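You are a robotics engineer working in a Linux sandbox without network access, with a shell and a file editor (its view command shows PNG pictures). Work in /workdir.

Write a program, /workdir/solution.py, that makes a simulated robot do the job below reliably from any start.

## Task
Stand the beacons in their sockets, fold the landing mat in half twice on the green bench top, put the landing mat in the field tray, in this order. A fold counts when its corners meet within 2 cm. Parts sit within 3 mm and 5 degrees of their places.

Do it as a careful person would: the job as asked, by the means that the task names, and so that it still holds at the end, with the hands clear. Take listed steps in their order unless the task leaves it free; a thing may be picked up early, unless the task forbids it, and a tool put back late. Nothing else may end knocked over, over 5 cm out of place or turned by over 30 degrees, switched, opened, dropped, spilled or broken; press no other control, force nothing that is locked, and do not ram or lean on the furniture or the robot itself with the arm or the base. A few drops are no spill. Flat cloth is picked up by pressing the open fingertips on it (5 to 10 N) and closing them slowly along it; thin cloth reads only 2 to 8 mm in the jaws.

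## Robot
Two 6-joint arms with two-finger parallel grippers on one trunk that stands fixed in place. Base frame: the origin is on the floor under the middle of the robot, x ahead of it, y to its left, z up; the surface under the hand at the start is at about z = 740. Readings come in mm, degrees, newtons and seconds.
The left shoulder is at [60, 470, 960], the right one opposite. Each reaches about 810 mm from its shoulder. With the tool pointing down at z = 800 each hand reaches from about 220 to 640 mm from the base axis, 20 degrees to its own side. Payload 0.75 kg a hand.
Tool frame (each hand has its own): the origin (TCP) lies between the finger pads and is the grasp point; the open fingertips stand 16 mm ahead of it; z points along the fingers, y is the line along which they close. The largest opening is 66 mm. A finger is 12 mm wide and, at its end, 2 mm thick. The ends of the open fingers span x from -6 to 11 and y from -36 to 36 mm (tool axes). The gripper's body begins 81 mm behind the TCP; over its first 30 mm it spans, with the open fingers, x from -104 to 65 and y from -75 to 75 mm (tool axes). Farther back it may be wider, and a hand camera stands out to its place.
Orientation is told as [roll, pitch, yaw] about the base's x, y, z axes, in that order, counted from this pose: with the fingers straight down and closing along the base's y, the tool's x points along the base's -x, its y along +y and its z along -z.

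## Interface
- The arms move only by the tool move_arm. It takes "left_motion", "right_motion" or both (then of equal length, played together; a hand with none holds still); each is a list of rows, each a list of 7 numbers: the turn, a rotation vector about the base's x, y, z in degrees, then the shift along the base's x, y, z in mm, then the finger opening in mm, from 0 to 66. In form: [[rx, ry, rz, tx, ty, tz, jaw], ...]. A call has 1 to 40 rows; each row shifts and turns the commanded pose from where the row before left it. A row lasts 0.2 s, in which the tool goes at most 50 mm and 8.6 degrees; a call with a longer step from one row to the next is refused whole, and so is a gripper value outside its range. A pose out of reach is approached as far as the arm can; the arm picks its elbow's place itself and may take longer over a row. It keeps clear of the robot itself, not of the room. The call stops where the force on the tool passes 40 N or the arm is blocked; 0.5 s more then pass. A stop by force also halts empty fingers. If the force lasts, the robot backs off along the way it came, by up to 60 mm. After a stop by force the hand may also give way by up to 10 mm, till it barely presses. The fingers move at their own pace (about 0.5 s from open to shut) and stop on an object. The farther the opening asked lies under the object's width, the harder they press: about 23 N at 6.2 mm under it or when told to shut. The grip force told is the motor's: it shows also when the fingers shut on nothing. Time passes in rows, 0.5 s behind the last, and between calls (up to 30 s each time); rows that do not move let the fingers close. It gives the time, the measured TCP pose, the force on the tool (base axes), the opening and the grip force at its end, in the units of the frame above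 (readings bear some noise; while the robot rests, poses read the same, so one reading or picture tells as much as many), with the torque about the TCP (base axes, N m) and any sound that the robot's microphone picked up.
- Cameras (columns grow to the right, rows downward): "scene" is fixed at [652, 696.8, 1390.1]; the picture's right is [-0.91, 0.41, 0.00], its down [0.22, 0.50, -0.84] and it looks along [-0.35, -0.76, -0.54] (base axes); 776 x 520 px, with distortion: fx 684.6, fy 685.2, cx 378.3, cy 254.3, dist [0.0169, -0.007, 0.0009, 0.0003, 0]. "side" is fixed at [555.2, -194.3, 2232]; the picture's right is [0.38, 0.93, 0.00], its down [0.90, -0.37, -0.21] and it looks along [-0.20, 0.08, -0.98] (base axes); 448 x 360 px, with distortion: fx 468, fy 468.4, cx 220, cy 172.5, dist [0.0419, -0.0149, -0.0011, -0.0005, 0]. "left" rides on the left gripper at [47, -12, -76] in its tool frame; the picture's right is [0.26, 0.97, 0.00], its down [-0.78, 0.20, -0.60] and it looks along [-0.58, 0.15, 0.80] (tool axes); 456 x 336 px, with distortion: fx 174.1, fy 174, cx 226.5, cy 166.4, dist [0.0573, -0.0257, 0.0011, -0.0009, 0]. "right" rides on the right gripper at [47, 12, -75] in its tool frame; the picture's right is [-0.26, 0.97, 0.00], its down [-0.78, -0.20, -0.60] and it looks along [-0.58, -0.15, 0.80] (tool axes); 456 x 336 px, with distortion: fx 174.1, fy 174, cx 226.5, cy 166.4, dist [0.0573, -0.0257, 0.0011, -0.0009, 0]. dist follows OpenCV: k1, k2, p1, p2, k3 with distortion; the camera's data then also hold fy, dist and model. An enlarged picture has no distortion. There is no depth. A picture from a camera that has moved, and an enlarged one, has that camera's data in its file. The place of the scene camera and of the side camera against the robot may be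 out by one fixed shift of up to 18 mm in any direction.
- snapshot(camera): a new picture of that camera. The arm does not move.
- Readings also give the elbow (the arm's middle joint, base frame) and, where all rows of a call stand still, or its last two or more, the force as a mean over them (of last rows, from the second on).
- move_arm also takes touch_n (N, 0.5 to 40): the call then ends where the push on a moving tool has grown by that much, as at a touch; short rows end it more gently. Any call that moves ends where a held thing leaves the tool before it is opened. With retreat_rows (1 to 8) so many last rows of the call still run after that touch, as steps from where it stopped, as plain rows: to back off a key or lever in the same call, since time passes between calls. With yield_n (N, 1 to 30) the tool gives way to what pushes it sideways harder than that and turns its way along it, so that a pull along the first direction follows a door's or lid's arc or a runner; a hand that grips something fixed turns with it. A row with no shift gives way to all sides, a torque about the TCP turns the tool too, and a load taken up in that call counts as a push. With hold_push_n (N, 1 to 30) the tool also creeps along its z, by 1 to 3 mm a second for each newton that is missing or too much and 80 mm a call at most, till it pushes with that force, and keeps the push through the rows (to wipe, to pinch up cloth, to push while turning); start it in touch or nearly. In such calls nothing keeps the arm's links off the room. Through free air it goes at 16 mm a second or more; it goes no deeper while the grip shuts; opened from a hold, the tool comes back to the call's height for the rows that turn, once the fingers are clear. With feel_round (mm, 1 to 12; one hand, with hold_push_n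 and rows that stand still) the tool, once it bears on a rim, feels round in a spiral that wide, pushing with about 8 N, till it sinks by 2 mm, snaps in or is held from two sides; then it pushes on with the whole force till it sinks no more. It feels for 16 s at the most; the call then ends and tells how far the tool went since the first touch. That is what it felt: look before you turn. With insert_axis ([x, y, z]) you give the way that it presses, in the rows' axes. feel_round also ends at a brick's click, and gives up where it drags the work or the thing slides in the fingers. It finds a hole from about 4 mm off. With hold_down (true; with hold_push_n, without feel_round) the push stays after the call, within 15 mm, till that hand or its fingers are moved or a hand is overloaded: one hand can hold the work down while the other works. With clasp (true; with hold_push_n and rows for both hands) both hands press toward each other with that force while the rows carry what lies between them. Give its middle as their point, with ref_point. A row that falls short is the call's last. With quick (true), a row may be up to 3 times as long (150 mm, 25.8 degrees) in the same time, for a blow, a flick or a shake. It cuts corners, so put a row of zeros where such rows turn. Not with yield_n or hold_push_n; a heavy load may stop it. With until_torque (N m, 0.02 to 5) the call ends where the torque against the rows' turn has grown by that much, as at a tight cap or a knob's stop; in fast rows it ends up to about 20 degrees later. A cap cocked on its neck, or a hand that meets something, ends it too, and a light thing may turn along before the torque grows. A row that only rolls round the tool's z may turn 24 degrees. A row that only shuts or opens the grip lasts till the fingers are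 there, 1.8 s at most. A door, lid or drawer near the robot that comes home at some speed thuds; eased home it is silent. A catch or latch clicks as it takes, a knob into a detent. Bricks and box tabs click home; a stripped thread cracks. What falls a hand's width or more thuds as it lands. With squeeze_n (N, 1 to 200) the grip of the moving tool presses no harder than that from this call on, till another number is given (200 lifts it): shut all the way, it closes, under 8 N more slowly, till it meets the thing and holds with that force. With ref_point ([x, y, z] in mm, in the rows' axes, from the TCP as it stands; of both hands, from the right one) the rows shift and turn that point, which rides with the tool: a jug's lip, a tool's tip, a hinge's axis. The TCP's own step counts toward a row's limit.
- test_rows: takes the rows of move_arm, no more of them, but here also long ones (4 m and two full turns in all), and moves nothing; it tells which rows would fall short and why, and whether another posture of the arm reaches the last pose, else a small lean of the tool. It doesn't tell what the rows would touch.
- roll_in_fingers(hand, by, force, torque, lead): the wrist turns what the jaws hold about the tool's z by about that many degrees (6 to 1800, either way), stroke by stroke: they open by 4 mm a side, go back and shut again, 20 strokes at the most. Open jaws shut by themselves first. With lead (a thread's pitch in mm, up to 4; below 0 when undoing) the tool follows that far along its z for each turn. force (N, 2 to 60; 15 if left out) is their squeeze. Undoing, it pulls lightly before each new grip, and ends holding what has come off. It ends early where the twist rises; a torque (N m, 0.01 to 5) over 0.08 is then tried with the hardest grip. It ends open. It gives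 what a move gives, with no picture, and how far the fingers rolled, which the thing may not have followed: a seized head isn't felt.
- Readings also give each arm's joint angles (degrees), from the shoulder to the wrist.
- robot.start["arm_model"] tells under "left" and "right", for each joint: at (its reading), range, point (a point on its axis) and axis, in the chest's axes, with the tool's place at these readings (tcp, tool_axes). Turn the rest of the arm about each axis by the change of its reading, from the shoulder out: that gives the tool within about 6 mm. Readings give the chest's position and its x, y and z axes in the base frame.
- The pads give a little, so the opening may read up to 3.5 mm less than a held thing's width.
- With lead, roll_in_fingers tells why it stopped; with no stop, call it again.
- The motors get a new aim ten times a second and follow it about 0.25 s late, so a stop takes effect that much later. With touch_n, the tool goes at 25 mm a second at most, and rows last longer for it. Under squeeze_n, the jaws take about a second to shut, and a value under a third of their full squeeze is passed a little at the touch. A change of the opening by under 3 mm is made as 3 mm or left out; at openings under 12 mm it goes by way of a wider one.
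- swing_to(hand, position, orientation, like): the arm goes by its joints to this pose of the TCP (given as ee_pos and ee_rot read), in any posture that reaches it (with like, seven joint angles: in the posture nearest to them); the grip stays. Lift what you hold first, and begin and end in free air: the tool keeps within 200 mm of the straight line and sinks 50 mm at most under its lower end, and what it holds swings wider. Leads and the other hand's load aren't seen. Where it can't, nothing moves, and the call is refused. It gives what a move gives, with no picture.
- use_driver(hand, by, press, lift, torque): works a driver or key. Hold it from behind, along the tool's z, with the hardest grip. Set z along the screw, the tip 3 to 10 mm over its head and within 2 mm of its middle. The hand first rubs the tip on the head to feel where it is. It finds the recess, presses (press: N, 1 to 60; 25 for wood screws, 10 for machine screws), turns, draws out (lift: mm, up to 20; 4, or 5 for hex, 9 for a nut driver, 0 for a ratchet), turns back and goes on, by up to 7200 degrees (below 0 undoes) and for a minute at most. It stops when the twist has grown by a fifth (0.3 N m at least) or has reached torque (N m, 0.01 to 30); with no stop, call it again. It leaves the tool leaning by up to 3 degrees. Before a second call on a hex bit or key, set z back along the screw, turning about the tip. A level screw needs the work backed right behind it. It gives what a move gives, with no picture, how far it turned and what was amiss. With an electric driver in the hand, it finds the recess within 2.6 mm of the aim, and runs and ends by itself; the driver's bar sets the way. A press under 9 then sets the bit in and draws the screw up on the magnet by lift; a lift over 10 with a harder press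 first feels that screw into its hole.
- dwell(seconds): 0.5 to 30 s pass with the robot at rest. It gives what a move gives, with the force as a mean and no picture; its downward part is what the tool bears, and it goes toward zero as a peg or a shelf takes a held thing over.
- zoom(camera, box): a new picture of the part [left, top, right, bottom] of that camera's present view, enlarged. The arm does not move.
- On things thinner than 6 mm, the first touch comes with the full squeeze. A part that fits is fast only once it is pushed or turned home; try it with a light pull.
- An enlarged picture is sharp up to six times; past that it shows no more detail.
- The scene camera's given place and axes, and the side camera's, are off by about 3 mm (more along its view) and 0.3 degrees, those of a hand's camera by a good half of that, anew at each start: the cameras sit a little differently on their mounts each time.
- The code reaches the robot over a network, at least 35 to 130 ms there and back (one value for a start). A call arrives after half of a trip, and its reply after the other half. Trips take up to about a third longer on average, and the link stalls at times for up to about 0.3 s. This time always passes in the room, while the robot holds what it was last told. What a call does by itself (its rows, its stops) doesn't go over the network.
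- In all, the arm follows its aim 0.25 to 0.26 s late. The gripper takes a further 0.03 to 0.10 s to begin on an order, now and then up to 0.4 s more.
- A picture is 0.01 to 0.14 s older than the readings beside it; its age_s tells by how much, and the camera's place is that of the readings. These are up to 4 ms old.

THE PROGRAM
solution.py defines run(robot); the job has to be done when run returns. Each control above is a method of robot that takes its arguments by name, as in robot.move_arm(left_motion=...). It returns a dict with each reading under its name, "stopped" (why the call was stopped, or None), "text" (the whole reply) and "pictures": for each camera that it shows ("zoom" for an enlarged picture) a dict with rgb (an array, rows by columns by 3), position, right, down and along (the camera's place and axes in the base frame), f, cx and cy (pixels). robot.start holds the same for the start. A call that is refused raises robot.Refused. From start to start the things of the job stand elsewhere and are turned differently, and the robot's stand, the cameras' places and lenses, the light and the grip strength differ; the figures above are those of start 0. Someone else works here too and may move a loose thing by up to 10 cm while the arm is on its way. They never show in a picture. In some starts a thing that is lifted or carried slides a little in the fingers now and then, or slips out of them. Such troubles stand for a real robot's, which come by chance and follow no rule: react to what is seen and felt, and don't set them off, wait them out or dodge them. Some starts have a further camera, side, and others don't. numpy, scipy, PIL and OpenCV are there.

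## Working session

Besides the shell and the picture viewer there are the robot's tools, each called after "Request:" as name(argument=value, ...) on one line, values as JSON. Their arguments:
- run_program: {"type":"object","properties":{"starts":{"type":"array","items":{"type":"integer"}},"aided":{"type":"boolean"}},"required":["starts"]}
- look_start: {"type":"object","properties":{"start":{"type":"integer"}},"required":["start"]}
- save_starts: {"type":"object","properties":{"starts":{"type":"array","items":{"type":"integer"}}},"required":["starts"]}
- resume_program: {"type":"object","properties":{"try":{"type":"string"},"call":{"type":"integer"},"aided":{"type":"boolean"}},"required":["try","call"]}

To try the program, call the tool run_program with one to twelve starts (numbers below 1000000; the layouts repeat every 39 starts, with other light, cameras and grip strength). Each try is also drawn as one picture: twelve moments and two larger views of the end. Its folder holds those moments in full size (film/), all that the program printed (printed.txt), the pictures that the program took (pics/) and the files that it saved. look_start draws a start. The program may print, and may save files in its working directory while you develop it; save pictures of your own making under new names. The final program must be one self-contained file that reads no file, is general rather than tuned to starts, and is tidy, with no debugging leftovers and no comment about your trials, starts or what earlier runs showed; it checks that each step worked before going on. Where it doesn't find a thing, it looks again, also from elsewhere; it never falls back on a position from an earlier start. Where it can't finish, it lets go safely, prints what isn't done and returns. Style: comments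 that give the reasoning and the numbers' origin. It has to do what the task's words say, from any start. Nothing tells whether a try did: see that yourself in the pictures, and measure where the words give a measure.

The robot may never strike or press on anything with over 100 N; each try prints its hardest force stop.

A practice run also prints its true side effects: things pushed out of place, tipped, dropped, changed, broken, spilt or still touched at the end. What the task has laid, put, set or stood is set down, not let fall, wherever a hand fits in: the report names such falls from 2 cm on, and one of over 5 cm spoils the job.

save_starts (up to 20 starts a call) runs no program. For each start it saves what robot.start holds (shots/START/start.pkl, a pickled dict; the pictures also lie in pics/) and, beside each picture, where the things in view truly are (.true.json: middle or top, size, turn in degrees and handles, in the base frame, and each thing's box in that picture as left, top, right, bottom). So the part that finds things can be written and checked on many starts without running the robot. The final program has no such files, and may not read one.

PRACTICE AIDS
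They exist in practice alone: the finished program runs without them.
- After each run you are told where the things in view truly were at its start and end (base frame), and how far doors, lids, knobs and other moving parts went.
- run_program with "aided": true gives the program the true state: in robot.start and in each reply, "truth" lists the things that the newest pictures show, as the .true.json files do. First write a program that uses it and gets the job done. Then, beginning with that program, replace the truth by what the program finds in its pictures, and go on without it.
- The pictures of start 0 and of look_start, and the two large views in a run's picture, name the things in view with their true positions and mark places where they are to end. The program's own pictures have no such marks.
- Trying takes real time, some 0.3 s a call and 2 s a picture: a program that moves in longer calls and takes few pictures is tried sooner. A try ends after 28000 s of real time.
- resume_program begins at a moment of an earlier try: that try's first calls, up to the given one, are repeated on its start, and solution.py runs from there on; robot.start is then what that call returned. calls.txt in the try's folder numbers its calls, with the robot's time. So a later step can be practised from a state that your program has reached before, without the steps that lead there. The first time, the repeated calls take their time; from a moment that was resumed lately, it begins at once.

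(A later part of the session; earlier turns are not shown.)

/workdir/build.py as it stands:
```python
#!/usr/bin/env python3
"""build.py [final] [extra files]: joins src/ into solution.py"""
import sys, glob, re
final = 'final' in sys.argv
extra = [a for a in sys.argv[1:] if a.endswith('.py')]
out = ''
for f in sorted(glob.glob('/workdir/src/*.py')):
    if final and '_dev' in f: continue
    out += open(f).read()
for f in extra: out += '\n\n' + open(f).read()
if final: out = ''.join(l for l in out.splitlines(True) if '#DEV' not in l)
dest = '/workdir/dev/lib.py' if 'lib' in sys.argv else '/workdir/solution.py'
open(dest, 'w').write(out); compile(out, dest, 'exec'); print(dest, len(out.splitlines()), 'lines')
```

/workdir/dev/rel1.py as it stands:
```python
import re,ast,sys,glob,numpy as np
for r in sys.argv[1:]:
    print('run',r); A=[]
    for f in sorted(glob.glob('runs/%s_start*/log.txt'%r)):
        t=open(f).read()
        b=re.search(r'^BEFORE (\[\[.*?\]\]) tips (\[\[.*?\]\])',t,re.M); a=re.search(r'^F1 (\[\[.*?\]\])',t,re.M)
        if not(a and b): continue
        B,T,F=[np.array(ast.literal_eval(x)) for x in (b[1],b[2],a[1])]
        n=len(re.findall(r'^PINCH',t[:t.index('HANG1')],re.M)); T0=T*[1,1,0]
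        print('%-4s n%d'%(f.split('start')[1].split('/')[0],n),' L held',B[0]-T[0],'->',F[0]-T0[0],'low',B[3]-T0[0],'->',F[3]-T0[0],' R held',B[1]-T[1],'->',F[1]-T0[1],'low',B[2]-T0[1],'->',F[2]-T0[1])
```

```bash
cd /workdir && for s in 11 3; do echo "== s$s"; grep -nE "^(tray|beacons|TAKE|SEAT|FALLEN|TROUBLE|GAVE|BEACONS|  SLID|  RIM|STOP|  SEATED)" runs/043_start$s/log.txt | cut -c1-200 | head -60; done; for s in 24 33 19 14 16 20; do echo "== s$s"; grep -nE "^(tray|BEACONS|S0=|IN=|L2=|TROUBLE)" runs/043_start$s/log.txt | cut -c1-80; done
```

```text
== s11
6:tray side [271.8, -445.4] -0.0
9:beacons [[501, -155, 740], [433, -227, 740], [333, -240, 740]]
10:TAKE [333, -240, 740] 0 0
20:TROUBLE the beacon is no longer where it stood
25:tray side [271.8, -445.4] -0.1
26:beacons [[501, -155, 740], [433, -227, 740], [237, -214, 740]]
27:TAKE [237, -214, 740] 75 0
116:TROUBLE the hand did not come to rest round the beacon
121:tray side [271.8, -445.4] -0.1
122:beacons [[501, -155, 740], [433, -227, 740], [236, -213, 740]]
123:TAKE [236, -213, 740] 75 0
212:TROUBLE the hand did not come to rest round the beacon
217:tray side [271.8, -445.4] -0.0
218:beacons [[501, -155, 740], [433, -227, 740], [234, -213, 740]]
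219:TAKE [234, -213, 740] 75 0
308:TROUBLE the hand did not come to rest round the beacon
313:tray side [271.8, -445.4] -0.0
314:beacons [[501, -155, 740], [433, -227, 740], [233, -213, 740]]
315:TAKE [233, -213, 740] 75 0
404:TROUBLE the hand did not come to rest round the beacon
409:tray side [271.8, -445.4] -0.0
410:beacons [[501, -154, 740], [433, -227, 740], [231, -212, 740]]
411:TAKE [231, -212, 740] 90 0
500:TROUBLE the hand did not come to rest round the beacon
505:tray side [271.8, -445.4] -0.0
506:beacons [[501, -155, 740], [433, -227, 740], [231, -212, 740]]
507:TAKE [231, -212, 740] 90 0
596:TROUBLE the hand did not come to rest round the beacon
601:tray side [271.8, -445.4] -0.1
602:beacons [[501, -155, 740], [433, -227, 740], [230, -212, 740]]
603:TAKE [230, -212, 740] 90 0
693:TROUBLE the hand did not come to rest round the beacon
698:tray side [271.8, -445.4] -0.1
699:beacons [[501, -155, 740], [433, -227, 740], [230, -212, 740]]
700:TAKE [230, -212, 740] 90 0
789:TROUBLE the hand did not come to rest round the beacon
794:tray side [271.8, -445.4] -0.1
795:beacons [[501, -155, 740], [433, -227, 740], [230, -212, 740]]
796:TAKE [230, -212, 740] 90 0
885:TROUBLE the hand did not come to rest round the beacon
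890:tray side [271.8, -445.4] -0.0
891:beacons [[501, -155, 740], [433, -227, 740], [230, -212, 740]]
892:TAKE [230, -212, 740] 90 0
981:TROUBLE the hand did not come to rest round the beacon
986:tray side [271.8, -445.4] -0.1
987:beacons [[501, -155, 740], [433, -227, 740], [230, -212, 740]]
988:TAKE [230, -212, 740] 90 0
1077:TROUBLE the hand did not come to rest round the beacon
1082:tray side [271.8, -445.5] -0.1
1083:beacons [[501, -155, 740], [433, -227, 740], [230, -212, 740]]
1084:TAKE [230, -212, 740] 90 0
1173:TROUBLE the hand did not come to rest round the beacon
1178:tray side [271.8, -445.4] -0.0
1179:beacons [[501, -155, 740], [433, -227, 740], [230, -212, 740]]
1180:TAKE [230, -212, 740] 90 0
1269:TROUBLE the hand did not come to rest round the beacon
1274:tray side [271.8, -445.4] -0.0
1275:GAVE UP the beacons would not go into their sockets
== s3
6:tray side [270.6, -452.2] 0.2
9:beacons [[326, -98, 740], [400, -265, 740], [284, -210, 740]]
10:TAKE [400, -265, 740] 0 0
25:SEAT [270.8, -524.2, 744.0]
61:  SEATED? [0.8, 0.4, 1.1]
66:tray side [271.8, -441.1] -1.2
67:beacons [[326, -98, 740], [284, -210, 740], [269, -515, 744]]
68:TAKE [284, -210, 740] 0 0
81:SEAT [271.8, -441.1, 744.0]
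117:  SEATED? [1.0, -0.4, 1.1]
122:tray side [271.6, -441.3] -1.2
123:beacons [[326, -98, 740], [272, -443, 744], [269, -515, 744]]
124:TAKE [326, -98, 740] 0 0
137:SEAT [273.1, -369.3, 744.0]
171:  RIM [0.4, 0.4, 15.7]
201:  SEATED? [-0.2, -1.0, 1.0]
206:tray side [271.7, -441.9] -1.0
207:beacons [[272, -371, 744], [271, -443, 744], [269, -515, 744]]
208:BEACONS done 104.2
420:tray side [271.7, -441.9] -1.0
442:TAKEN [[318, 22, 0], [327, 24, 9], [317, 18, 11], [306, 2, 3]] tips [[239, 624, 305], [399, -72, 19]] far 21 open 0.16
460:tray side [271.7, -441.8] -1.1
497:beacons [[286, -361, 744], [285, -433, 744], [282, -506, 744]]
498:TAKE [285, -433, 744] -45 0
567:TROUBLE the hand did not come to rest round the beacon
574:tray side [308.8, -396.1] -3.2
576:beacons [[312, -326, 744], [308, -398, 744], [303, -471, 744]]
== s24
6:tray side [272.6, -447.8] 0.2
64:tray side [272.7, -447.9] 0.2
147:tray side [272.6, -447.9] 0.3
203:tray side [272.6, -448.1] 0.3
205:BEACONS done 104.4
423:tray side [272.6, -448.1] 0.3
445:S0= [[2, 4, 7], [4, 17, 15], [0, -11, 17], [-6, -9, 2]] at [306, -20] spread
464:tray side [272.7, -448.0] 0.3
471:tray side [272.7, -448.0] 0.3
492:S0= [[13, 8, 14], [-1, 15, 28], [-6, -13, 27], [-7, -10, 14]] at [358, -446]
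508:tray side [266.9, -420.5] 2.5
510:IN= [[12, 10, 5], [-1, 16, 20], [-4, -14, 18], [-7, -11, 6]] at [354, -411] 
545:L2= [[12, 9, 5], [-4, 12, 21], [-3, -11, 20], [-6, -11, 5]] at [359, -405] s
569:tray side [280.9, -411.8] 2.5
590:tray side [280.9, -411.7] 2.5
614:tray side [280.8, -411.6] 2.4
671:tray side [280.9, -411.7] 2.5
== s33
6:tray side [277.0, -450.7] 0.2
66:tray side [277.1, -450.7] 0.1
133:tray side [277.0, -450.4] 0.1
189:tray side [276.4, -450.5] 0.3
191:BEACONS done 103.7
419:tray side [276.4, -450.5] 0.3
443:S0= [[19, -6, 2], [9, 24, 9], [-20, -8, 21], [-7, -11, 4]] at [344, 4] sprea
462:tray side [276.4, -450.5] 0.3
464:IN= [[19, -6, 5], [3, 21, 10], [-19, -10, 21], [-3, -6, 8]] at [360, -448] s
500:L2= [[19, -4, 7], [0, 19, 10], [-17, -9, 23], [-2, -7, 7]] at [376, -431] sp
530:tray side [291.4, -436.5] 0.8
603:tray side [291.5, -436.2] 0.7
== s19
6:tray side [270.4, -440.7] 0.2
64:tray side [270.4, -440.7] 0.2
130:tray side [270.4, -441.3] 0.3
187:tray side [270.3, -441.4] 0.3
189:BEACONS done 103.5
415:tray side [270.3, -441.4] 0.3
439:S0= [[0, 5, 5], [-7, 7, 6], [-1, -12, 9], [7, 1, 0]] at [322, 2] spread 20 f
459:tray side [270.3, -441.4] 0.4
463:IN= [[6, 8, 6], [-8, 7, 5], [-5, -12, 8], [7, -3, 5]] at [358, -421] spread 
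496:L2= [[-1, 2, 4], [-9, 6, 4], [-2, -10, 7], [12, 3, 4]] at [361, -421] spread
509:TROUBLE the beacon is not in the fingers
515:tray side [290.0, -434.5] 0.4
== s14
6:tray side [266.1, -498.0] -0.1
73:tray side [266.2, -497.9] 0.1
129:tray side [266.2, -498.0] 0.1
185:tray side [266.1, -498.3] 0.1
187:BEACONS done 94.3
399:tray side [266.1, -498.3] 0.1
422:S0= [[13, 11, 2], [-10, -1, 0], [-5, 0, 9], [1, -10, 0]] at [304, -28] sprea
440:tray side [266.2, -498.3] 0.1
442:IN= [[16, 7, 7], [-7, 5, 4], [-9, -3, 14], [0, -10, 4]] at [345, -467] sprea
476:L2= [[13, 11, 8], [-14, -7, 5], [-7, -1, 22], [8, -4, 5]] at [351, -460] spr
501:tray side [275.4, -478.8] -0.6
546:tray side [276.0, -478.8] -0.7
== s16
6:tray side [268.2, -451.6] 0.2
66:tray side [268.4, -451.4] 0.2
151:tray side [269.1, -451.1] 0.2
162:TROUBLE the beacon is no longer where it stood
167:tray side [269.2, -451.1] 0.1
233:tray side [269.1, -451.2] 0.2
235:BEACONS done 117.9
452:tray side [269.3, -450.9] 0.1
475:S0= [[4, 4, 4], [1, 6, 14], [-9, -14, 2], [5, 4, 5]] at [330, 16] spread 25 
492:tray side [269.3, -451.0] 0.1
494:IN= [[6, 2, 5], [2, 4, 15], [-13, -10, 6], [4, 4, 4]] at [349, -418] spread 
525:L2= [[4, 3, 5], [4, 6, 12], [-9, -6, 7], [2, -2, 4]] at [349, -417] spread 1
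542:TROUBLE the beacon is not in the fingers
548:tray side [275.2, -442.5] 0.3
576:tray side [284.7, -440.5] 0.1
598:tray side [284.7, -440.6] 0.1
654:tray side [284.7, -440.6] 0.1
== s20
6:tray side [275.6, -502.0] 0.1
66:tray side [275.8, -501.9] 0.1
182:tray side [280.5, -493.4] -0.5
240:tray side [280.0, -492.5] -0.6
242:BEACONS done 110.6
```

```bash
cd /workdir && cat src/30_rig.py src/05_dev.py
```

```text
# ---------------------------------------------------------------- the robot

SIDES = ("left", "right")
OUTWARD = {"left": 1, "right": -1}
LOST = "the held thing left the tool"      # two reasons for which the robot ends a call
SHORT = "out of reach"


class Trouble(Exception):
    """A step did not work; the text says which."""


class Rig:
    """The arms and cameras. Poses given to it and taken from it are true poses in the frame of
    the main fixed camera; it keeps, for each hand, how far the readings lie from those."""

    def __init__(self, robot):
        self.robot = robot
        self.readings = robot.start
        pictures = robot.start["pictures"]
        if "scene" not in pictures: pictures = {n: robot.snapshot(camera=n)["pictures"][n] for n in ("side", "scene")}  #DEV
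        if "clock" not in robot.start: self.readings = robot.dwell(seconds=0.5)  #DEV
        self.fixed = {name: View(pictures[name]) for name in ("side", "scene") if name in pictures}
        self.fixed_fits = {}
        self.jaw = dict.fromkeys(SIDES, WIDE)
        self.error = {side: Pose(np.zeros(3), np.eye(3)) for side in SIDES}
        self.located = dict.fromkeys(SIDES, False)

    def read_pose(self, side):
        R = Rotation.from_euler("xyz", self.readings[side + "_ee_rot"], degrees=True).as_matrix() @ FINGERS_DOWN
        return Pose(np.array(self.readings[side + "_ee_pos"], float), R)

    def pose(self, side):
        read, error = self.read_pose(side), self.error[side]
        return Pose(read.p + error.p, error.R @ read.R)

    def tips(self, side):
        pose = self.pose(side)
        return pose.p + TIP * pose.R[:, 2]

    def opening(self, side):
        return self.readings[side + "_opening"]

    def play(self, rows, **options):
        """One call of move_arm with rows of (turn, shift, jaw) for each hand; returns why it ended early."""
        motions = {side + "_motion": [[*map(float, w), *map(float, d), float(jaw)] for w, d, jaw in some]
                   for side, some in rows.items()}
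        self.readings = self.robot.move_arm(**motions, **options)
        for side, some in rows.items():
            self.jaw[side] = some[-1][2]
        log_move(self, rows, options)  #DEV
        return self.readings["stopped"] or next((why for why in (LOST, SHORT) if why in self.readings["text"]), None)

    def follow(self, paths, step=40.0, jaws=None, again=0, **options):
        """Move the hands together through lists of poses, `step` mm a row at the most. Rows are
        reckoned from the measured pose, so the joints' lag does not pile up. A pose out of reach
        ends the robot's call; the path then goes on with the next one. In free air the path may
        be taken up `again` after a stop: a stretched arm's force reading jumps now and then."""
        last = {side: self.pose(side) for side in paths}
        rows, leg_of_row = {side: [] for side in paths}, []
        jaws = {**self.jaw, **(jaws or {})}
        for number, goals in enumerate(zip(*paths.values())):
            legs = {side: (turn_vector(goal.R @ last[side].R.T), goal.p - last[side].p)
                    for side, goal in zip(paths, goals)}
            count = int(max(max(norm(w) / 8.0, norm(d) / step) for w, d in legs.values())) + 1
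            for side, (w, d) in legs.items():
                rows[side] += [(w / count, d / count, jaws[side])] * count
            leg_of_row += [number] * count
            last = dict(zip(paths, goals))
        for first in range(0, len(leg_of_row), 40):
            why = self.play({side: some[first:first + 40] for side, some in rows.items()}, **options)
            if why == SHORT or why and again:
                row = re.search(r"row (\d+)", self.readings["text"])
                leg = leg_of_row[min(first + (int(row.group(1)) if row else 40), len(leg_of_row)) - 1]
                rest = {side: path[leg + (why == SHORT):] for side, path in paths.items()}
                return self.follow(rest, step, jaws, again - (why != SHORT), **options)
            if why:
                return why
        return None

    def go(self, goals, **options):
        return self.follow({side: [goal] for side, goal in goals.items()}, **options)

    def go_apart(self, goals, **options):
        """Both hands to new poses, well apart while they turn."""
        wide = {side: np.array([0.0, 90.0 * OUTWARD[side], 0.0]) for side in SIDES}
        return self.follow({side: [self.pose(side).shifted(wide[side]), goal.shifted(wide[side]), goal]
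                            for side, goal in goals.items()}, step=48.0, **options)

    def settle(self, goals, within=1.5, degrees=0.5, tries=3):
        """Joint friction leaves the tool short of its aim; repeating the rest closes in on it."""
        for _ in range(tries):
            off = {side: goal for side, goal in goals.items()
                   if norm(goal.p - self.pose(side).p) > within
                   or norm(turn_vector(goal.R @ self.pose(side).R.T)) > degrees}
            if not off or self.go(off):
                break

    def set_jaws(self, jaws, **options):
        return self.play({side: [(np.zeros(3), np.zeros(3), jaw)] for side, jaw in jaws.items()}, **options)

    def hold_still(self, sides, rows, **options):
        return self.play({side: [(np.zeros(3), np.zeros(3), self.jaw[side])] * rows for side in sides}, **options)

    def rise(self, sides, height, step=25.0):
        """Straight up until the fingertips are that high over the bench. After a press the command
        lies up to 30 mm under the tool, and a call ends when something comes off the fingers, so
        one move may not get there."""
        goals = {side: self.pose(side).shifted((BENCH + height - self.tips(side)[2]) * UP) for side in sides}
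        for _ in range(4):
            low = {side: goal for side, goal in goals.items() if self.pose(side).p[2] < goal.p[2] - 3 - height / 8}
            if not low:
                break
            self.go(low, step=step)

    def lift(self, sides, by, step=25.0):
        self.rise(sides, min(self.tips(side)[2] for side in sides) - BENCH + by, step)

    def park(self, sides=SIDES):
        """Straight up, then out beside the shoulders, where the arms hide nothing on the bench."""
        for _ in range(3):
            paths = {}
            for side in sides:
                now, out = self.pose(side), np.sign(SHOULDER[side][1])
                goal = Pose(np.array([235.0, 625.0 * out, 1050.0]), tool_axes(0))
                if norm(goal.p - now.p) > 40:
                    up = now.shifted(UP * max(0.0, 900.0 - now.p[2]))
                    via = Pose(np.array([340.0, 420.0 * out, 1030.0]), goal.R) if now.p[1] * out < 420 else goal
                    paths[side] = [up, via, goal]
            if paths:
                self.follow(paths, step=48.0)

    def balls(self, sides=SIDES):
        return np.vstack([arm_balls(side, self.pose(side)) for side in sides])

    def fixed_view(self, name, around=None):
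        """A new picture from a fixed camera, enlarged on the points `around` if given."""
        if around is None:
            reply = self.robot.snapshot(camera=name)
            view = View(reply["pictures"][name], name)
        else:
            whole = self.fixed[name]
            uv = np.clip(whole.project(around), 0, whole.size)
            half = np.clip((np.ptp(uv, axis=0) / whole.size).max(), 1 / 6, 1) * whole.size / 2
            middle = np.clip((uv.min(0) + uv.max(0)) / 2, half, whole.size - half)
            reply = self.robot.zoom(camera=name, box=[int(x) for x in (*(middle - half), *(middle + half))])
            view = View(reply["pictures"]["zoom"], name)
        log_truth(reply)  #DEV
        if name in self.fixed_fits:
            fit = self.fixed_fits[name]
            view.correct(turn(fit.turn), fit.shift, view.eye)
        view.blind = arm_shadow(view, self.balls())
        return view

    def hand_view(self, side, marks=None, load=None):
        """A new picture from a hand's camera, and the fit that places it among the marks. A good
        fit renews the hand's error: readings are off by up to 6 degrees and, with the fixed
        camera's own shift, 20 mm; from pose to pose that changes by about 1.5 degrees and 4 mm."""
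        reply = self.robot.snapshot(camera=side)
        view = View(reply["pictures"][side], side)
        log_truth(reply)  #DEV
        read, error = self.read_pose(side), self.error[side]
        shadow = finger_shadow(view, read, self.opening(side))
        view.correct(error.R, error.p, read.p)
        view.blind = shadow | arm_shadow(view, self.balls([s for s in SIDES if s != side]))
        if marks is None:
            return view, None
        if load is not None:
            view.blind |= shadow_of(view, load)
        pivot, doubt = read.p + error.p, (1.5, 4.0) if self.located[side] else (4.0, 10.0)
        fit = locate(view, marks, pivot, doubt)
        if fit.met.sum() < 0.6 * fit.in_sight.sum():     # perhaps caught on the wrong edges
            others = [locate(view, marks, pivot, doubt, first=first) for first in doubt[0] * np.r_[np.eye(3), -np.eye(3)]]
            fit = max([fit] + others, key=lambda f: f.met.sum())
        good = fit.met.sum() >= max(20, 0.3 * fit.in_sight.sum())
        if good:
            view.correct(turn(fit.turn), fit.shift, pivot)
            self.error[side] = Pose(error.p + fit.shift, turn(fit.turn) @ error.R)
            self.located[side] = True
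        log_fit(self, side + ('' if good else '_BAD'), view, marks, fit)  #DEV
        return view, fit if good else None
import pickle, os, time, re
DEV = dict(calls=0, n=0, truth=None, quiet=False)
def rnd(v, k=0):
    import numpy as np
    v = np.round(np.asarray(v, float), k)
    return (v.astype(int) if k == 0 else v).tolist()
def say(*a):
    with open('log.txt', 'a') as f: print(*a, file=f)
def log_move(rig, rows, options):
    r = rig.readings; out = []
    for h in rows:
        P = rig.pose(h); e = Rotation.from_matrix(P.R @ FINGERS_DOWN).as_euler('xyz', degrees=True)
        out.append(('%s %s %s F%s o%.1f g%.0f' % (h[0], rnd(P.p, 1), rnd(e, 1), rnd(r[h + '_force']), r[h + '_opening'], r[h + '_finger_force'])).replace(', ', ','))
    DEV['calls'] += 1
    n = len(next(iter(rows.values())))
    if r['clock'] - DEV.get('clock', 0) < 0.2 * n + 0.3 or 'short' in r['text'] or 'left the' in r['text']: say('  TEXT', n, 'rows:', ' / '.join(l for l in r['text'].splitlines() if not re.match(r'(left_|right_|chest|clock)', l))[:400])
    DEV['clock'] = r['clock']
    say(' %d t=%.0f' % (DEV['calls'], r['clock']), ' | '.join(out), ' '.join(k for k in options if k != 'insert_axis'), (r['stopped'] or '')[:110], r.get('sound') or '')
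def log_truth(reply):
    DEV['calls'] += 1
    t = reply.get('truth')
    if t:
        t = t['things'] if isinstance(t, dict) else t
        DEV['truth'] = t
        for m in t:
            if m['name'] == 'landing mat' and m['own_corners'] != DEV.get('mat'):
                DEV['mat'] = m['own_corners']; say('  TRUE mat', rnd(m['own_corners']), 'top', m['top_z'], 'open', m['lies_open'])
def log_fit(rig, side, view, marks, fit):
    say(('  fit d%d %s %s %s sd%s %d/%d' % (DEV['n'] + 1, side, rnd(fit.turn, 1), rnd(fit.shift), rnd(fit.spread[:3], 1) + rnd(fit.spread[3:]), fit.met.sum(), fit.in_sight.sum())).replace(', ', ','))
    im = view.rgb.copy(); uv = marks_in_picture(view, marks)[1]
    for (u, v), ok in zip(uv[fit.in_sight], fit.met[fit.in_sight]): cv2.circle(im, (int(round(u)), int(round(v))), 1, (0, 0, 255) if ok else (255, 0, 255), -1)
    save('fit_' + side, im)
def save(name, im):
    DEV['n'] += 1
    cv2.imwrite('d%03d_%s.png' % (DEV['n'], name), np.clip(im, 0, 255).astype(np.uint8)[..., ::-1])
def save_plan(name, plan, lines=(), dots=()):
    im = np.clip(plan.rgb, 0, 255).astype(np.uint8)
    for l in lines: cv2.polylines(im, [np.round(np.asarray(l) - plan.low).astype(np.int32)], False, (0, 255, 255), 1)
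    for d in dots: cv2.circle(im, tuple(int(x) for x in np.round(np.asarray(d)[:2] - plan.low)), 3, (255, 0, 255), -1)
    save(name, im.transpose(1, 0, 2)[::-1, ::-1])
def log_dome(view, foot, uv, offset):
    if norm(foot - view.eye) > 400: return
    say('  dome d%d' % (DEV['n'] + 1), rnd(foot, 1), 'n', len(offset), 'rms %.2f' % np.sqrt(np.mean(offset**2)))
    if DEV['quiet']: return
    im = cv2.resize(view.rgb, None, fx=2, fy=2, interpolation=cv2.INTER_CUBIC)
    cv2.polylines(im, [np.round(silhouette(view, foot + BEACON) * 2 + 0.5).astype(np.int32)], True, (0, 255, 255), 1)
    for u, v in uv: cv2.circle(im, (int(round(2 * u + .5)), int(round(2 * v + .5))), 1, (0, 0, 255), -1)
    save('dome', im)
def own():
    """True corners in the program's frame."""
    t = np.array(DEV['mat'], float); (y0, d0), (y1, d1) = DEV['frame']
    t[:, :2] += d0 + np.outer((t[:, 1] - y0) / (y1 - y0), d1 - d0); t[:, 2] -= 740
    return t
def set_frame(room, mat):
    ty = min((-445, -495, -545), key=lambda y: abs(y - room.tray.origin[1])); c0 = np.array(DEV['mat'][0][:2])
    seen = min((c.tip for c in mat.corners()), key=lambda p: np.linalg.norm(p - c0)); d0 = room.tray.origin - [273, ty]
    DEV['frame'] = (ty, d0), (c0[1], (seen - c0 + d0) / 2 if np.linalg.norm(seen - c0 - d0) < 14 else d0); say('frame', rnd(d0), rnd(seen - c0))
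def keep(tag, rig, views, **extra):
    DEV['k'] = DEV.get('k', 0) + 1
    d = dict(views=[{k: v for k, v in w.__dict__.items() if k not in ('smooth', 'masks', 'levels')} for w in views], own=own() if 'frame' in DEV and 'mat' in DEV else None,
             tips={s: rig.tips(s) for s in SIDES}, R={s: rig.pose(s).R for s in SIDES}, **extra)
    pickle.dump(d, open('k%02d_%s.pkl' % (DEV['k'], tag), 'wb'))
def spread(t): return max(np.linalg.norm(p - q) for p in t for q in t)
def opened(): return [m for m in DEV['truth'] if m['name'] == 'landing mat'][0]['lies_open']
def dev_state(rig, tag, low=None, high=None, hands=()):
    views = [rig.fixed_view(n, box(low, high)) for n in rig.fixed] if low is not None else []
    views += [rig.hand_view(s)[0] for s in hands]
    if not views: views = [rig.fixed_view(next(iter(rig.fixed)))]
    keep(tag, rig, views); t = own()
    say(tag, rnd(t), 'tips', rnd([rig.tips(s) - [0, 0, 740] for s in SIDES]), 'far %d' % norm(t[2] - t[3]), 'open', opened())
def report(tag):
    t = own(); say(tag, rnd(t - [*t[:, :2].mean(0), 0]), 'at', rnd(t[:, :2].mean(0)), 'spread', rnd(spread(t)), 'flat', rnd(spread(t[:, :2])), 'open', opened())
LAY = {0: [235, 317], 1: [301, 219], 2: [263, 219], 3: [249, 216], 4: [242, 228], 5: [283, 242], 6: [208, 274], 7: [300, 297], 8: [257, 231], 9: [269, 239], 10: [345, 335], 11: [281, 293], 12: [201, 255], 13: [211, 231], 14: [307, 235], 15: [272, 247], 16: [251, 296], 17: [324, 262], 18: [315, 384], 19: [282, 221], 20: [311, 267], 21: [257, 369], 22: [222, 349], 23: [212, 223], 24: [341, 282], 25: [266, 253], 26: [334, 302], 27: [250, 227], 28: [202, 240], 29: [334, 375], 30: [252, 274], 31: [259, 214], 32: [218, 221], 33: [268, 329], 34: [344, 340], 35: [261, 271], 36: [222, 293], 37: [350, 337], 38: [238, 198]}
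def which(robot):
    t = robot.start['truth']; t = t['things'] if isinstance(t, dict) else t
    c = np.array([m for m in t if m['name'] == 'landing mat'][0]['own_corners'])[0, :2]
    return min(LAY, key=lambda k: norm(c - LAY[k]))
def brief(rig, tag, side):
    rig.hand_view(side); t = own(); say('  ' + tag, rnd(t - [*rig.tips(side)[:2], 0]), 'tips', rnd(rig.tips(side) - [0, 0, 740]), 'spread', rnd(spread(t)))
def film_pinch(rig, holds):
    rows = {s: h.closing_rows() for s, h in holds.items()}; views = [rig.hand_view('left')[0]]
    opts = dict(hold_push_n=PUSH, hold_down=True, insert_axis=DOWN)
    if DEV['first']:
        rig.play({'right': rows['right'], 'left': [(np.zeros(3), np.zeros(3), holds['left'].jaws)] * len(rows['right'])}, **opts)
        rows['right'] = [rows['right'][-1]] * len(rows['right']); views.append(rig.hand_view('left')[0])
    for a, b in ((0, 8), (8, 16), (16, 24), (24, 40)):
        if b == 40: del opts['hold_down']
        rig.play({s: r[a:b] for s, r in rows.items()}, **opts); views.append(rig.hand_view('left')[0])
    keep('PINCH', rig, views[-5:]); brief(rig, 'SHUT %.1f' % rig.opening('left'), 'left')
```

```bash
cd /workdir && sed -n 26,62p runs/043_start11/log.txt | cut -c1-200; sed -n 410,432p runs/043_start11/log.txt | cut -c1-200; cat src/10_geometry.py
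```

```text
beacons [[501, -155, 740], [433, -227, 740], [237, -214, 740]]
TAKE [237, -214, 740] 75 0
 21 t=19 r [237.7,-222.7,908.2] [0.5,2.3,74.0] F[-4,-6,1] o58.0 g0   
  fit d5 right [0.3,-0.1,-1.4] [3,-2,5] sd[0.2,0.2,0.2,1,1,2] 266/454
  lying? 0.00 0.38
  dome d6 [239.1, -211.6, 736.4] n 36 rms 0.62
 23 t=20 r [241.7,-207.1,828.7] [-0.1,-0.5,75.5] F[1,1,4] o58.0 g0   
 24 t=21 r [238.4,-211.6,822.4] [-0.0,-0.2,75.5] F[2,0,4] o58.0 g0   
  fit d6 right [-0.0,0.6,1.6] [-2,2,2] sd[0.3,0.2,0.3,1,3,2] 149/399
  dome d7 [240.3, -216.4, 742.0] n 26 rms 0.54
  TEXT 4 rows: right hand out of reach, approached as far as the arm can: row 3 (row 3: the arm would meet the robot's body; short by 9.0 mm and 0.0 degrees) / right joints allow a turn about the tool
 26 t=22 r [237.9,-211.1,801.5] [0.5,0.2,76.4] F[0,2,4] o58.0 g0   
  TEXT 1 rows: right hand out of reach, approached as far as the arm can: row 1 (row 1: the arm would meet the robot's body; short by 25.0 mm and 2.0 degrees) / right joints allow a turn about the too
 27 t=23 r [237.8,-211.3,801.4] [0.5,0.2,76.4] F[0,2,4] o58.0 g0   
  TEXT 1 rows: right hand out of reach, approached as far as the arm can: row 1 (row 1: the arm would meet the robot's body; short by 23.0 mm and 2.0 degrees) / right joints allow a turn about the too
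 28 t=24 r [237.8,-211.5,801.2] [0.5,0.2,76.4] F[0,2,4] o58.0 g0   
  fit d7 right_BAD [-0.4,0.0,0.2] [-1,0,1] sd[0.5,0.3,0.3,1,3,2] 110/401
  dome d8 [240.7, -216.6, 744.8] n 16 rms 0.33
  TEXT 2 rows: right hand out of reach, approached as far as the arm can: row 1 (row 1: the arm would meet the robot's body; short by 9.0 mm and 1.0 degrees) / right joints allow a turn about the tool
 30 t=25 r [237.6,-211.7,800.9] [0.5,0.3,76.4] F[-1,0,4] o58.0 g0   
  TEXT 1 rows: right hand out of reach, approached as far as the arm can: row 1 (row 1: the arm would meet the robot's body; short by 20.0 mm and 2.0 degrees) / right joints allow a turn about the too
 31 t=26 r [237.5,-211.8,800.8] [0.5,0.3,76.3] F[0,0,4] o58.0 g0   
  TEXT 1 rows: right hand out of reach, approached as far as the arm can: row 1 (row 1: the arm would meet the robot's body; short by 20.0 mm and 1.0 degrees) / right joints allow a turn about the too
 32 t=26 r [237.5,-212.0,800.7] [0.5,0.3,76.3] F[1,1,3] o58.0 g0   
  fit d8 right_BAD [-0.1,0.1,0.2] [-1,0,0] sd[0.3,0.2,0.3,1,3,2] 117/401
  dome d9 [240.3, -217.2, 745.6] n 17 rms 0.18
  TEXT 2 rows: right hand out of reach, approached as far as the arm can: row 1 (row 1: the arm would meet the robot's body; short by 10.0 mm and 1.0 degrees) / right joints allow a turn about the too
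 34 t=27 r [237.4,-212.1,800.6] [0.5,0.3,76.3] F[-1,0,4] o58.0 g0   
  TEXT 1 rows: right hand out of reach, approached as far as the arm can: row 1 (row 1: the arm would meet the robot's body; short by 18.0 mm and 1.0 degrees) / right joints allow a turn about the too
 35 t=28 r [237.4,-212.2,800.5] [0.5,0.3,76.3] F[0,0,4] o58.0 g0   
  TEXT 1 rows: right hand out of reach, approached as far as the arm can: row 1 (row 1: the arm would meet the robot's body; short by 19.0 mm and 1.0 degrees) / right joints allow a turn about the too
 36 t=29 r [237.5,-212.2,800.5] [0.5,0.4,76.3] F[0,0,4] o58.0 g0   
  fit d9 right_BAD [-0.2,0.1,0.2] [-1,0,0] sd[0.4,0.3,0.3,1,3,2] 111/401
  dome d10 [240.2, -217.1, 745.5] n 18 rms 0.51
  TEXT 2 rows: right hand out of reach, approached as far as the arm can: row 1 (row 1: the arm would meet the robot's body; short by 9.0 mm and 1.0 degrees) / right joints allow a turn about the tool
 38 t=30 r [238.2,-212.3,800.1] [0.3,0.2,75.9] F[1,2,3] o58.0 g0   
  TEXT 1 rows: right hand out of reach, approached as far as the arm can: row 1 (row 1: the arm would meet the robot's body; short by 18.0 mm and 1.0 degrees) / right joints allow a turn about the too
beacons [[501, -154, 740], [433, -227, 740], [231, -212, 740]]
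TAKE [231, -212, 740] 90 0
 225 t=170 r [228.4,-220.4,907.7] [1.1,1.6,88.9] F[-3,-5,1] o58.2 g0   
  fit d53 right [-0.1,-0.7,-1.5] [2,1,0] sd[0.2,0.4,0.2,1,1,2] 248/380
  lying? 0.31 0.51
  dome d54 [232.8, -210.1, 737.7] n 36 rms 0.76
 227 t=171 r [237.0,-205.3,828.9] [-0.2,-0.6,90.7] F[2,1,4] o58.2 g0   
 228 t=172 r [232.7,-209.7,824.3] [-0.1,-0.0,90.1] F[0,1,4] o58.2 g0   
  fit d54 right [0.1,0.2,1.1] [-3,1,-1] sd[0.3,0.4,0.2,1,3,2] 144/299
  dome d55 [232.6, -214.5, 742.9] n 28 rms 0.45
  TEXT 4 rows: right hand out of reach, approached as far as the arm can: row 2 (row 2: the arm would meet the robot's body; short by 11.0 mm and 0.0 degrees) / right joints allow a turn about the too
 230 t=173 r [229.5,-209.3,814.8] [0.1,-0.1,91.2] F[1,2,4] o58.2 g0   
  TEXT 1 rows: right hand out of reach, approached as far as the arm can: row 1 (row 1: the arm would meet the robot's body; short by 36.0 mm and 1.0 degrees) / right joints allow a turn about the too
 231 t=174 r [229.4,-209.5,814.7] [0.1,-0.0,91.2] F[1,1,4] o58.2 g0   
  TEXT 1 rows: right hand out of reach, approached as far as the arm can: row 1 (row 1: the arm would meet the robot's body; short by 34.0 mm and 1.0 degrees) / right joints allow a turn about the too
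 232 t=174 r [229.3,-209.7,814.5] [0.1,-0.0,91.2] F[1,1,3] o58.2 g0   
  fit d55 right [0.1,0.1,0.0] [0,1,-1] sd[0.2,0.4,0.2,1,3,2] 145/298
  dome d56 [232.3, -213.5, 743.2] n 26 rms 0.31
  TEXT 3 rows: right hand out of reach, approached as far as the arm can: row 1 (row 1: the arm would meet the robot's body; short by 12.0 mm and 0.0 degrees) / right joints allow a turn about the too
 234 t=175 r [228.6,-208.8,813.6] [0.3,-0.1,91.2] F[0,0,3] o58.2 g0   
  TEXT 1 rows: right hand out of reach, approached as far as the arm can: row 1 (row 1: the arm would meet the robot's body; short by 35.0 mm and 1.0 degrees) / right joints allow a turn about the too
 235 t=176 r [228.6,-208.9,813.4] [0.3,-0.0,91.2] F[0,-1,3] o58.2 g0   
  TEXT 1 rows: right hand out of reach, approached as far as the arm can: row 1 (row 1: the arm would meet the robot's body; short by 34.0 mm and 1.0 degrees) / right joints allow a turn about the too
import copy
import itertools
import re
from functools import cached_property
from typing import NamedTuple

import cv2
import numpy as np
from scipy.spatial.transform import Rotation

# Lengths are in mm, angles in degrees, forces in N; places are in the base frame.
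BENCH = 740.0            # height of the bench top, from the task
TIP = 16.0               # the fingertips stand this far ahead of the TCP
WIDE = 66.0              # largest opening
UPPER_ARM, FOREARM, WRIST = 305.8, 300.0, 199.7   # link lengths, from the arm model
SHOULDER = {"left": np.array([60.0, 470.0, 960.0]), "right": np.array([60.0, -470.0, 960.0])}
STAND_FRONT, STAND_TOP = 173.0, 846.0             # the robot's own stand, triangulated in pictures
FINGERS_DOWN = np.diag([-1.0, 1.0, -1.0])         # tool axes at roll = pitch = yaw = 0
UP = np.array([0.0, 0.0, 1.0])


class Pose(NamedTuple):
    """Place of a TCP and the tool's axes (as columns)."""
    p: np.ndarray
    R: np.ndarray

    def shifted(self, by):
        return Pose(self.p + by, self.R)


def unit(v):
    v = np.asarray(v, float)
    return v / max(np.linalg.norm(v), 1e-9)


def norm(v):
    return np.linalg.norm(v, axis=-1)


def at_height(xy, z):
    return np.array([xy[0], xy[1], z], float)


def way(angle):
    """Level unit vector (x, y) of a heading."""
    return np.array([np.cos(np.radians(angle)), np.sin(np.radians(angle))])


def heading_of(v):
    return float(np.degrees(np.arctan2(v[1], v[0])))


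def wrap(angle):
    return (angle + 180.0) % 360.0 - 180.0


def left_of(v):
    """The (x, y) vector or vectors turned a quarter turn to the left."""
    return np.stack([-v[..., 1], v[..., 0]], -1)


def turn(vector):
    return Rotation.from_rotvec(vector, degrees=True).as_matrix()


def turn_vector(R):
    return Rotation.from_matrix(R).as_rotvec(degrees=True)


def tool_axes(heading, lean=0.0):
    """Fingers down, the hand camera looking toward `heading`, the fingertips leaning that way by
    `lean`. The lean is about the closing line, so both fingertips stay at one height."""
    return Rotation.from_euler("yz", [-lean, heading], degrees=True).as_matrix() @ FINGERS_DOWN


def tips_at(point, R):
    """The pose that has the middle between the fingertips at `point`."""
    return Pose(np.asarray(point, float) - TIP * R[:, 2], R)


def reach_to_spare(side, pose):
    """How much farther out the wrist could go. Joint 2 ends with the upper arm 9 degrees above
    level, which shortens the reach for wrists below that line."""
    d = pose.p - WRIST * pose.R[:, 2] - SHOULDER[side]
    out = np.hypot(d[0], d[1])
    if d[2] > out * np.tan(np.radians(9.0)):
        return UPPER_ARM + FOREARM - np.hypot(out, d[2])
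    elbow = UPPER_ARM * way(9.0)
    if out < elbow[0]:
        return FOREARM
    return FOREARM - np.hypot(out - elbow[0], d[2] - elbow[1])


def reaching(side, point, R, sideways=False):
    """The pose with the fingertips at `point` and the axes R, tipped away from the shoulder (or
    only along y) by as little as brings it well within reach."""
    axis = at_height(-left_of(unit((point - SHOULDER[side])[:2] * [not sideways, 1])), 0)
    poses = [tips_at(point, turn(tilt * axis) @ R) for tilt in range(0, 57, 4)]
    return next((pose for pose in poses if reach_to_spare(side, pose) > 20), poses[-1])


# The hand's bulk as boxes in tool axes: finger rail, hand camera, the housing opposite it, wrist.
HAND_BOXES = np.array([[(-35, -76, -125), (30, 76, -81)], [(30, -32, -100), (66, 32, -60)],
                       [(-104, -28, -150), (-35, 28, -81)], [(-40, -45, -230), (40, 45, -125)]], float)
HAND = np.array([corner for low, high in HAND_BOXES for corner in itertools.product(*zip(low, high))])


def stand_clearance(pose):
    corners = pose.p + HAND @ pose.R.T
    return np.maximum(corners[:, 0] - STAND_FRONT, corners[:, 2] - STAND_TOP).min()


def gap_between(a, b):
    """The gap between two hands, from a grid of points in each to the boxes of the other."""
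    grid = np.array(list(itertools.product(np.linspace(0, 1, 6), repeat=3)))
    body = np.vstack([low + (high - low) * grid for low, high in HAND_BOXES])

    def one_way(a, b):
        points = ((a.p + body @ a.R.T - b.p) @ b.R)[:, None]
        return norm(points - np.clip(points, HAND_BOXES[:, 0], HAND_BOXES[:, 1])).min()
    return min(one_way(a, b), one_way(b, a))


def elbow_of(side, pose):
    """The elbow's place (elbow up) for a pose."""
    d = pose.p - WRIST * pose.R[:, 2] - SHOULDER[side]
    out, far = np.hypot(d[0], d[1]), min(norm(d), UPPER_ARM + FOREARM - 1)
    rise = np.arctan2(d[2], out) + np.arccos((UPPER_ARM**2 + far**2 - FOREARM**2) / (2 * UPPER_ARM * far))
    return SHOULDER[side] + UPPER_ARM * at_height(np.cos(rise) * d[:2] / out, np.sin(rise))


def arm_balls(side, pose):
    """Balls (x, y, z, radius) that cover an arm, to tell what it hides from a camera."""
    wrist, elbow = pose.p - WRIST * pose.R[:, 2], elbow_of(side, pose)
    balls = [(*(a + (b - a) * t), 55.0)
             for a, b in ((SHOULDER[side] - 110 * UP, SHOULDER[side]), (SHOULDER[side], elbow), (elbow, wrist))
             for t in np.linspace(0, 1, 8)]
    hand = [(0, 0, -170, 55), (0, 0, -120, 55), (0, 50, -100, 50), (0, -50, -100, 50), (-75, 0, -120, 55),
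            (45, 0, -85, 32), (0, 35, -50, 42), (0, -35, -50, 42), (0, 25, -5, 30), (0, -25, -5, 30)]
    return np.array(balls + [(*(pose.p + pose.R @ ball[:3]), ball[3]) for ball in hand])


def hidden(eye, points, balls):
    """Which points an eye cannot see for the balls or for the robot's stand."""
    d = points - eye
    far = norm(d)
    d = d / far[:, None]
    out = np.zeros(len(points), bool)
    for *middle, radius in balls:
        to = np.array(middle) - eye
        along = d @ to
        out |= (along > 0) & (along < far + radius) & (to @ to - along**2 < radius**2)
    if eye[2] > STAND_TOP:
        crossing = eye[0] + d[:, 0] * (STAND_TOP - eye[2]) / np.minimum(d[:, 2], -1e-6)
        out |= crossing < STAND_FRONT + 4
    return out
```

```bash
cd /workdir; python3 dev/rel1.py 043 | cut -c1-200
```

```text
run 043Traceback (most recent call last):
  File "/workdir/dev/rel1.py", line 9, in <module>
    n=len(re.findall(r'^PINCH',t[:t.index('HANG1')],re.M)); T0=T*[1,1,0]
                                  ~~~~~~~^^^^^^^^^
ValueError: substring not found
```

```bash
cd /workdir && ls runs/043_start7/*.pkl runs/043_start24/*.pkl; cat dev/kv.py; ./build.py lib; python3 dev/kv.py 5 380 0,1,2,3,4 runs/043_start7/k*_PINCH.pkl runs/043_start20/k*_PINCH.pkl runs/043_start3/k*_PINCH.pkl runs/043_start24/k*_PINCH.pkl runs/043_start17/k*_PINCH.pkl
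```

```text
runs/043_start24/k01_BRUSH.pkl
runs/043_start24/k02_HALF.pkl
runs/043_start24/k03_BEFORE.pkl
runs/043_start24/k04_F1.pkl
runs/043_start24/k05_PINCH.pkl
runs/043_start24/k06_LIFT.pkl
runs/043_start24/k07_DRAWN.pkl
runs/043_start24/k08_BEFORE2.pkl
runs/043_start24/k09_F2.pkl
runs/043_start24/k10_LDOWN.pkl
runs/043_start24/k11_LSHUT.pkl
runs/043_start24/k12_L1.pkl
runs/043_start24/k13_TAKEN.pkl
runs/043_start24/k14_RIM.pkl
runs/043_start24/k15_THERE.pkl
runs/043_start24/k16_TAKEN.pkl
runs/043_start24/k17_THERE.pkl
runs/043_start24/k18_IN.pkl
runs/043_start24/k19_LDOWN.pkl
runs/043_start24/k20_LSHUT.pkl
runs/043_start24/k21_L2.pkl
runs/043_start7/k01_BRUSH.pkl
runs/043_start7/k02_HALF.pkl
runs/043_start7/k03_BEFORE.pkl
runs/043_start7/k04_F1.pkl
runs/043_start7/k05_PINCH.pkl
runs/043_start7/k06_LIFT.pkl
runs/043_start7/k07_DRAWN.pkl
runs/043_start7/k08_BEFORE2.pkl
runs/043_start7/k09_F2.pkl
#!/usr/bin/env python3
"""kv.py ncols width view_index pkl... -> view/a.png (view_index may be a comma list; pN = plan of view N)"""
import sys, pickle, cv2, numpy as np, os
exec(open('/workdir/dev/lib.py').read())
def load(f):
    d = pickle.load(open(f, 'rb')); vs = []
    for w in d['views']:
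        v = View.__new__(View); v.__dict__.update(w); vs.append(v)
    d['views'] = vs; return d
if __name__ == '__main__':
    nc, w, idx = int(sys.argv[1]), int(sys.argv[2]), sys.argv[3].split(','); ims = []
    for f in sys.argv[4:]:
        d = load(f)
        for i in idx:
            if i[0] == 'p':
                v = d['views'][int(i[1:])]; o = d['own'][:, :2]; c = (o.min(0) + o.max(0)) / 2; h = np.array([max(130, np.ptp(o[:, 0]) / 2 + 50), max(130, np.ptp(o[:, 1]) / 2 + 40)])
                if 'fold1' in f: c[0] += 70
                if 'fold2' in f or 'gath' in f or 'end' in f: c += [60, -60]
                P = Plan([v], c - h, c + h); im = np.clip(P.rgb, 0, 255).astype(np.uint8)
                for k, p in enumerate(o): cv2.circle(im, tuple(int(x) for x in p - P.low), 2, [(0, 0, 255), (0, 255, 255), (255, 0, 255), (255, 255, 0)][k], -1)
                im = np.ascontiguousarray(im.transpose(1, 0, 2)[::-1, ::-1])
            else: im = d['views'][int(i)].rgb
            im = cv2.resize(im[..., ::-1], (w, int(im.shape[0] * w / im.shape[1])), interpolation=cv2.INTER_AREA if w < im.shape[1] else cv2.INTER_CUBIC)
            cv2.putText(im, f.split('/')[-2].split('start')[-1] + ' ' + os.path.basename(f)[:-4], (3, 14), 0, 0.45, (0, 255, 255), 1); ims.append(im)
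    H = max(i.shape[0] for i in ims); ims = [np.pad(i, ((0, H - i.shape[0]), (0, 0), (0, 0))) for i in ims]
    while len(ims) % nc: ims.append(np.zeros_like(ims[0]))
    cv2.imwrite('/workdir/view/a.png', np.vstack([np.hstack(ims[r:r + nc]) for r in range(0, len(ims), nc)]))
/workdir/dev/lib.py 1830 lines
```

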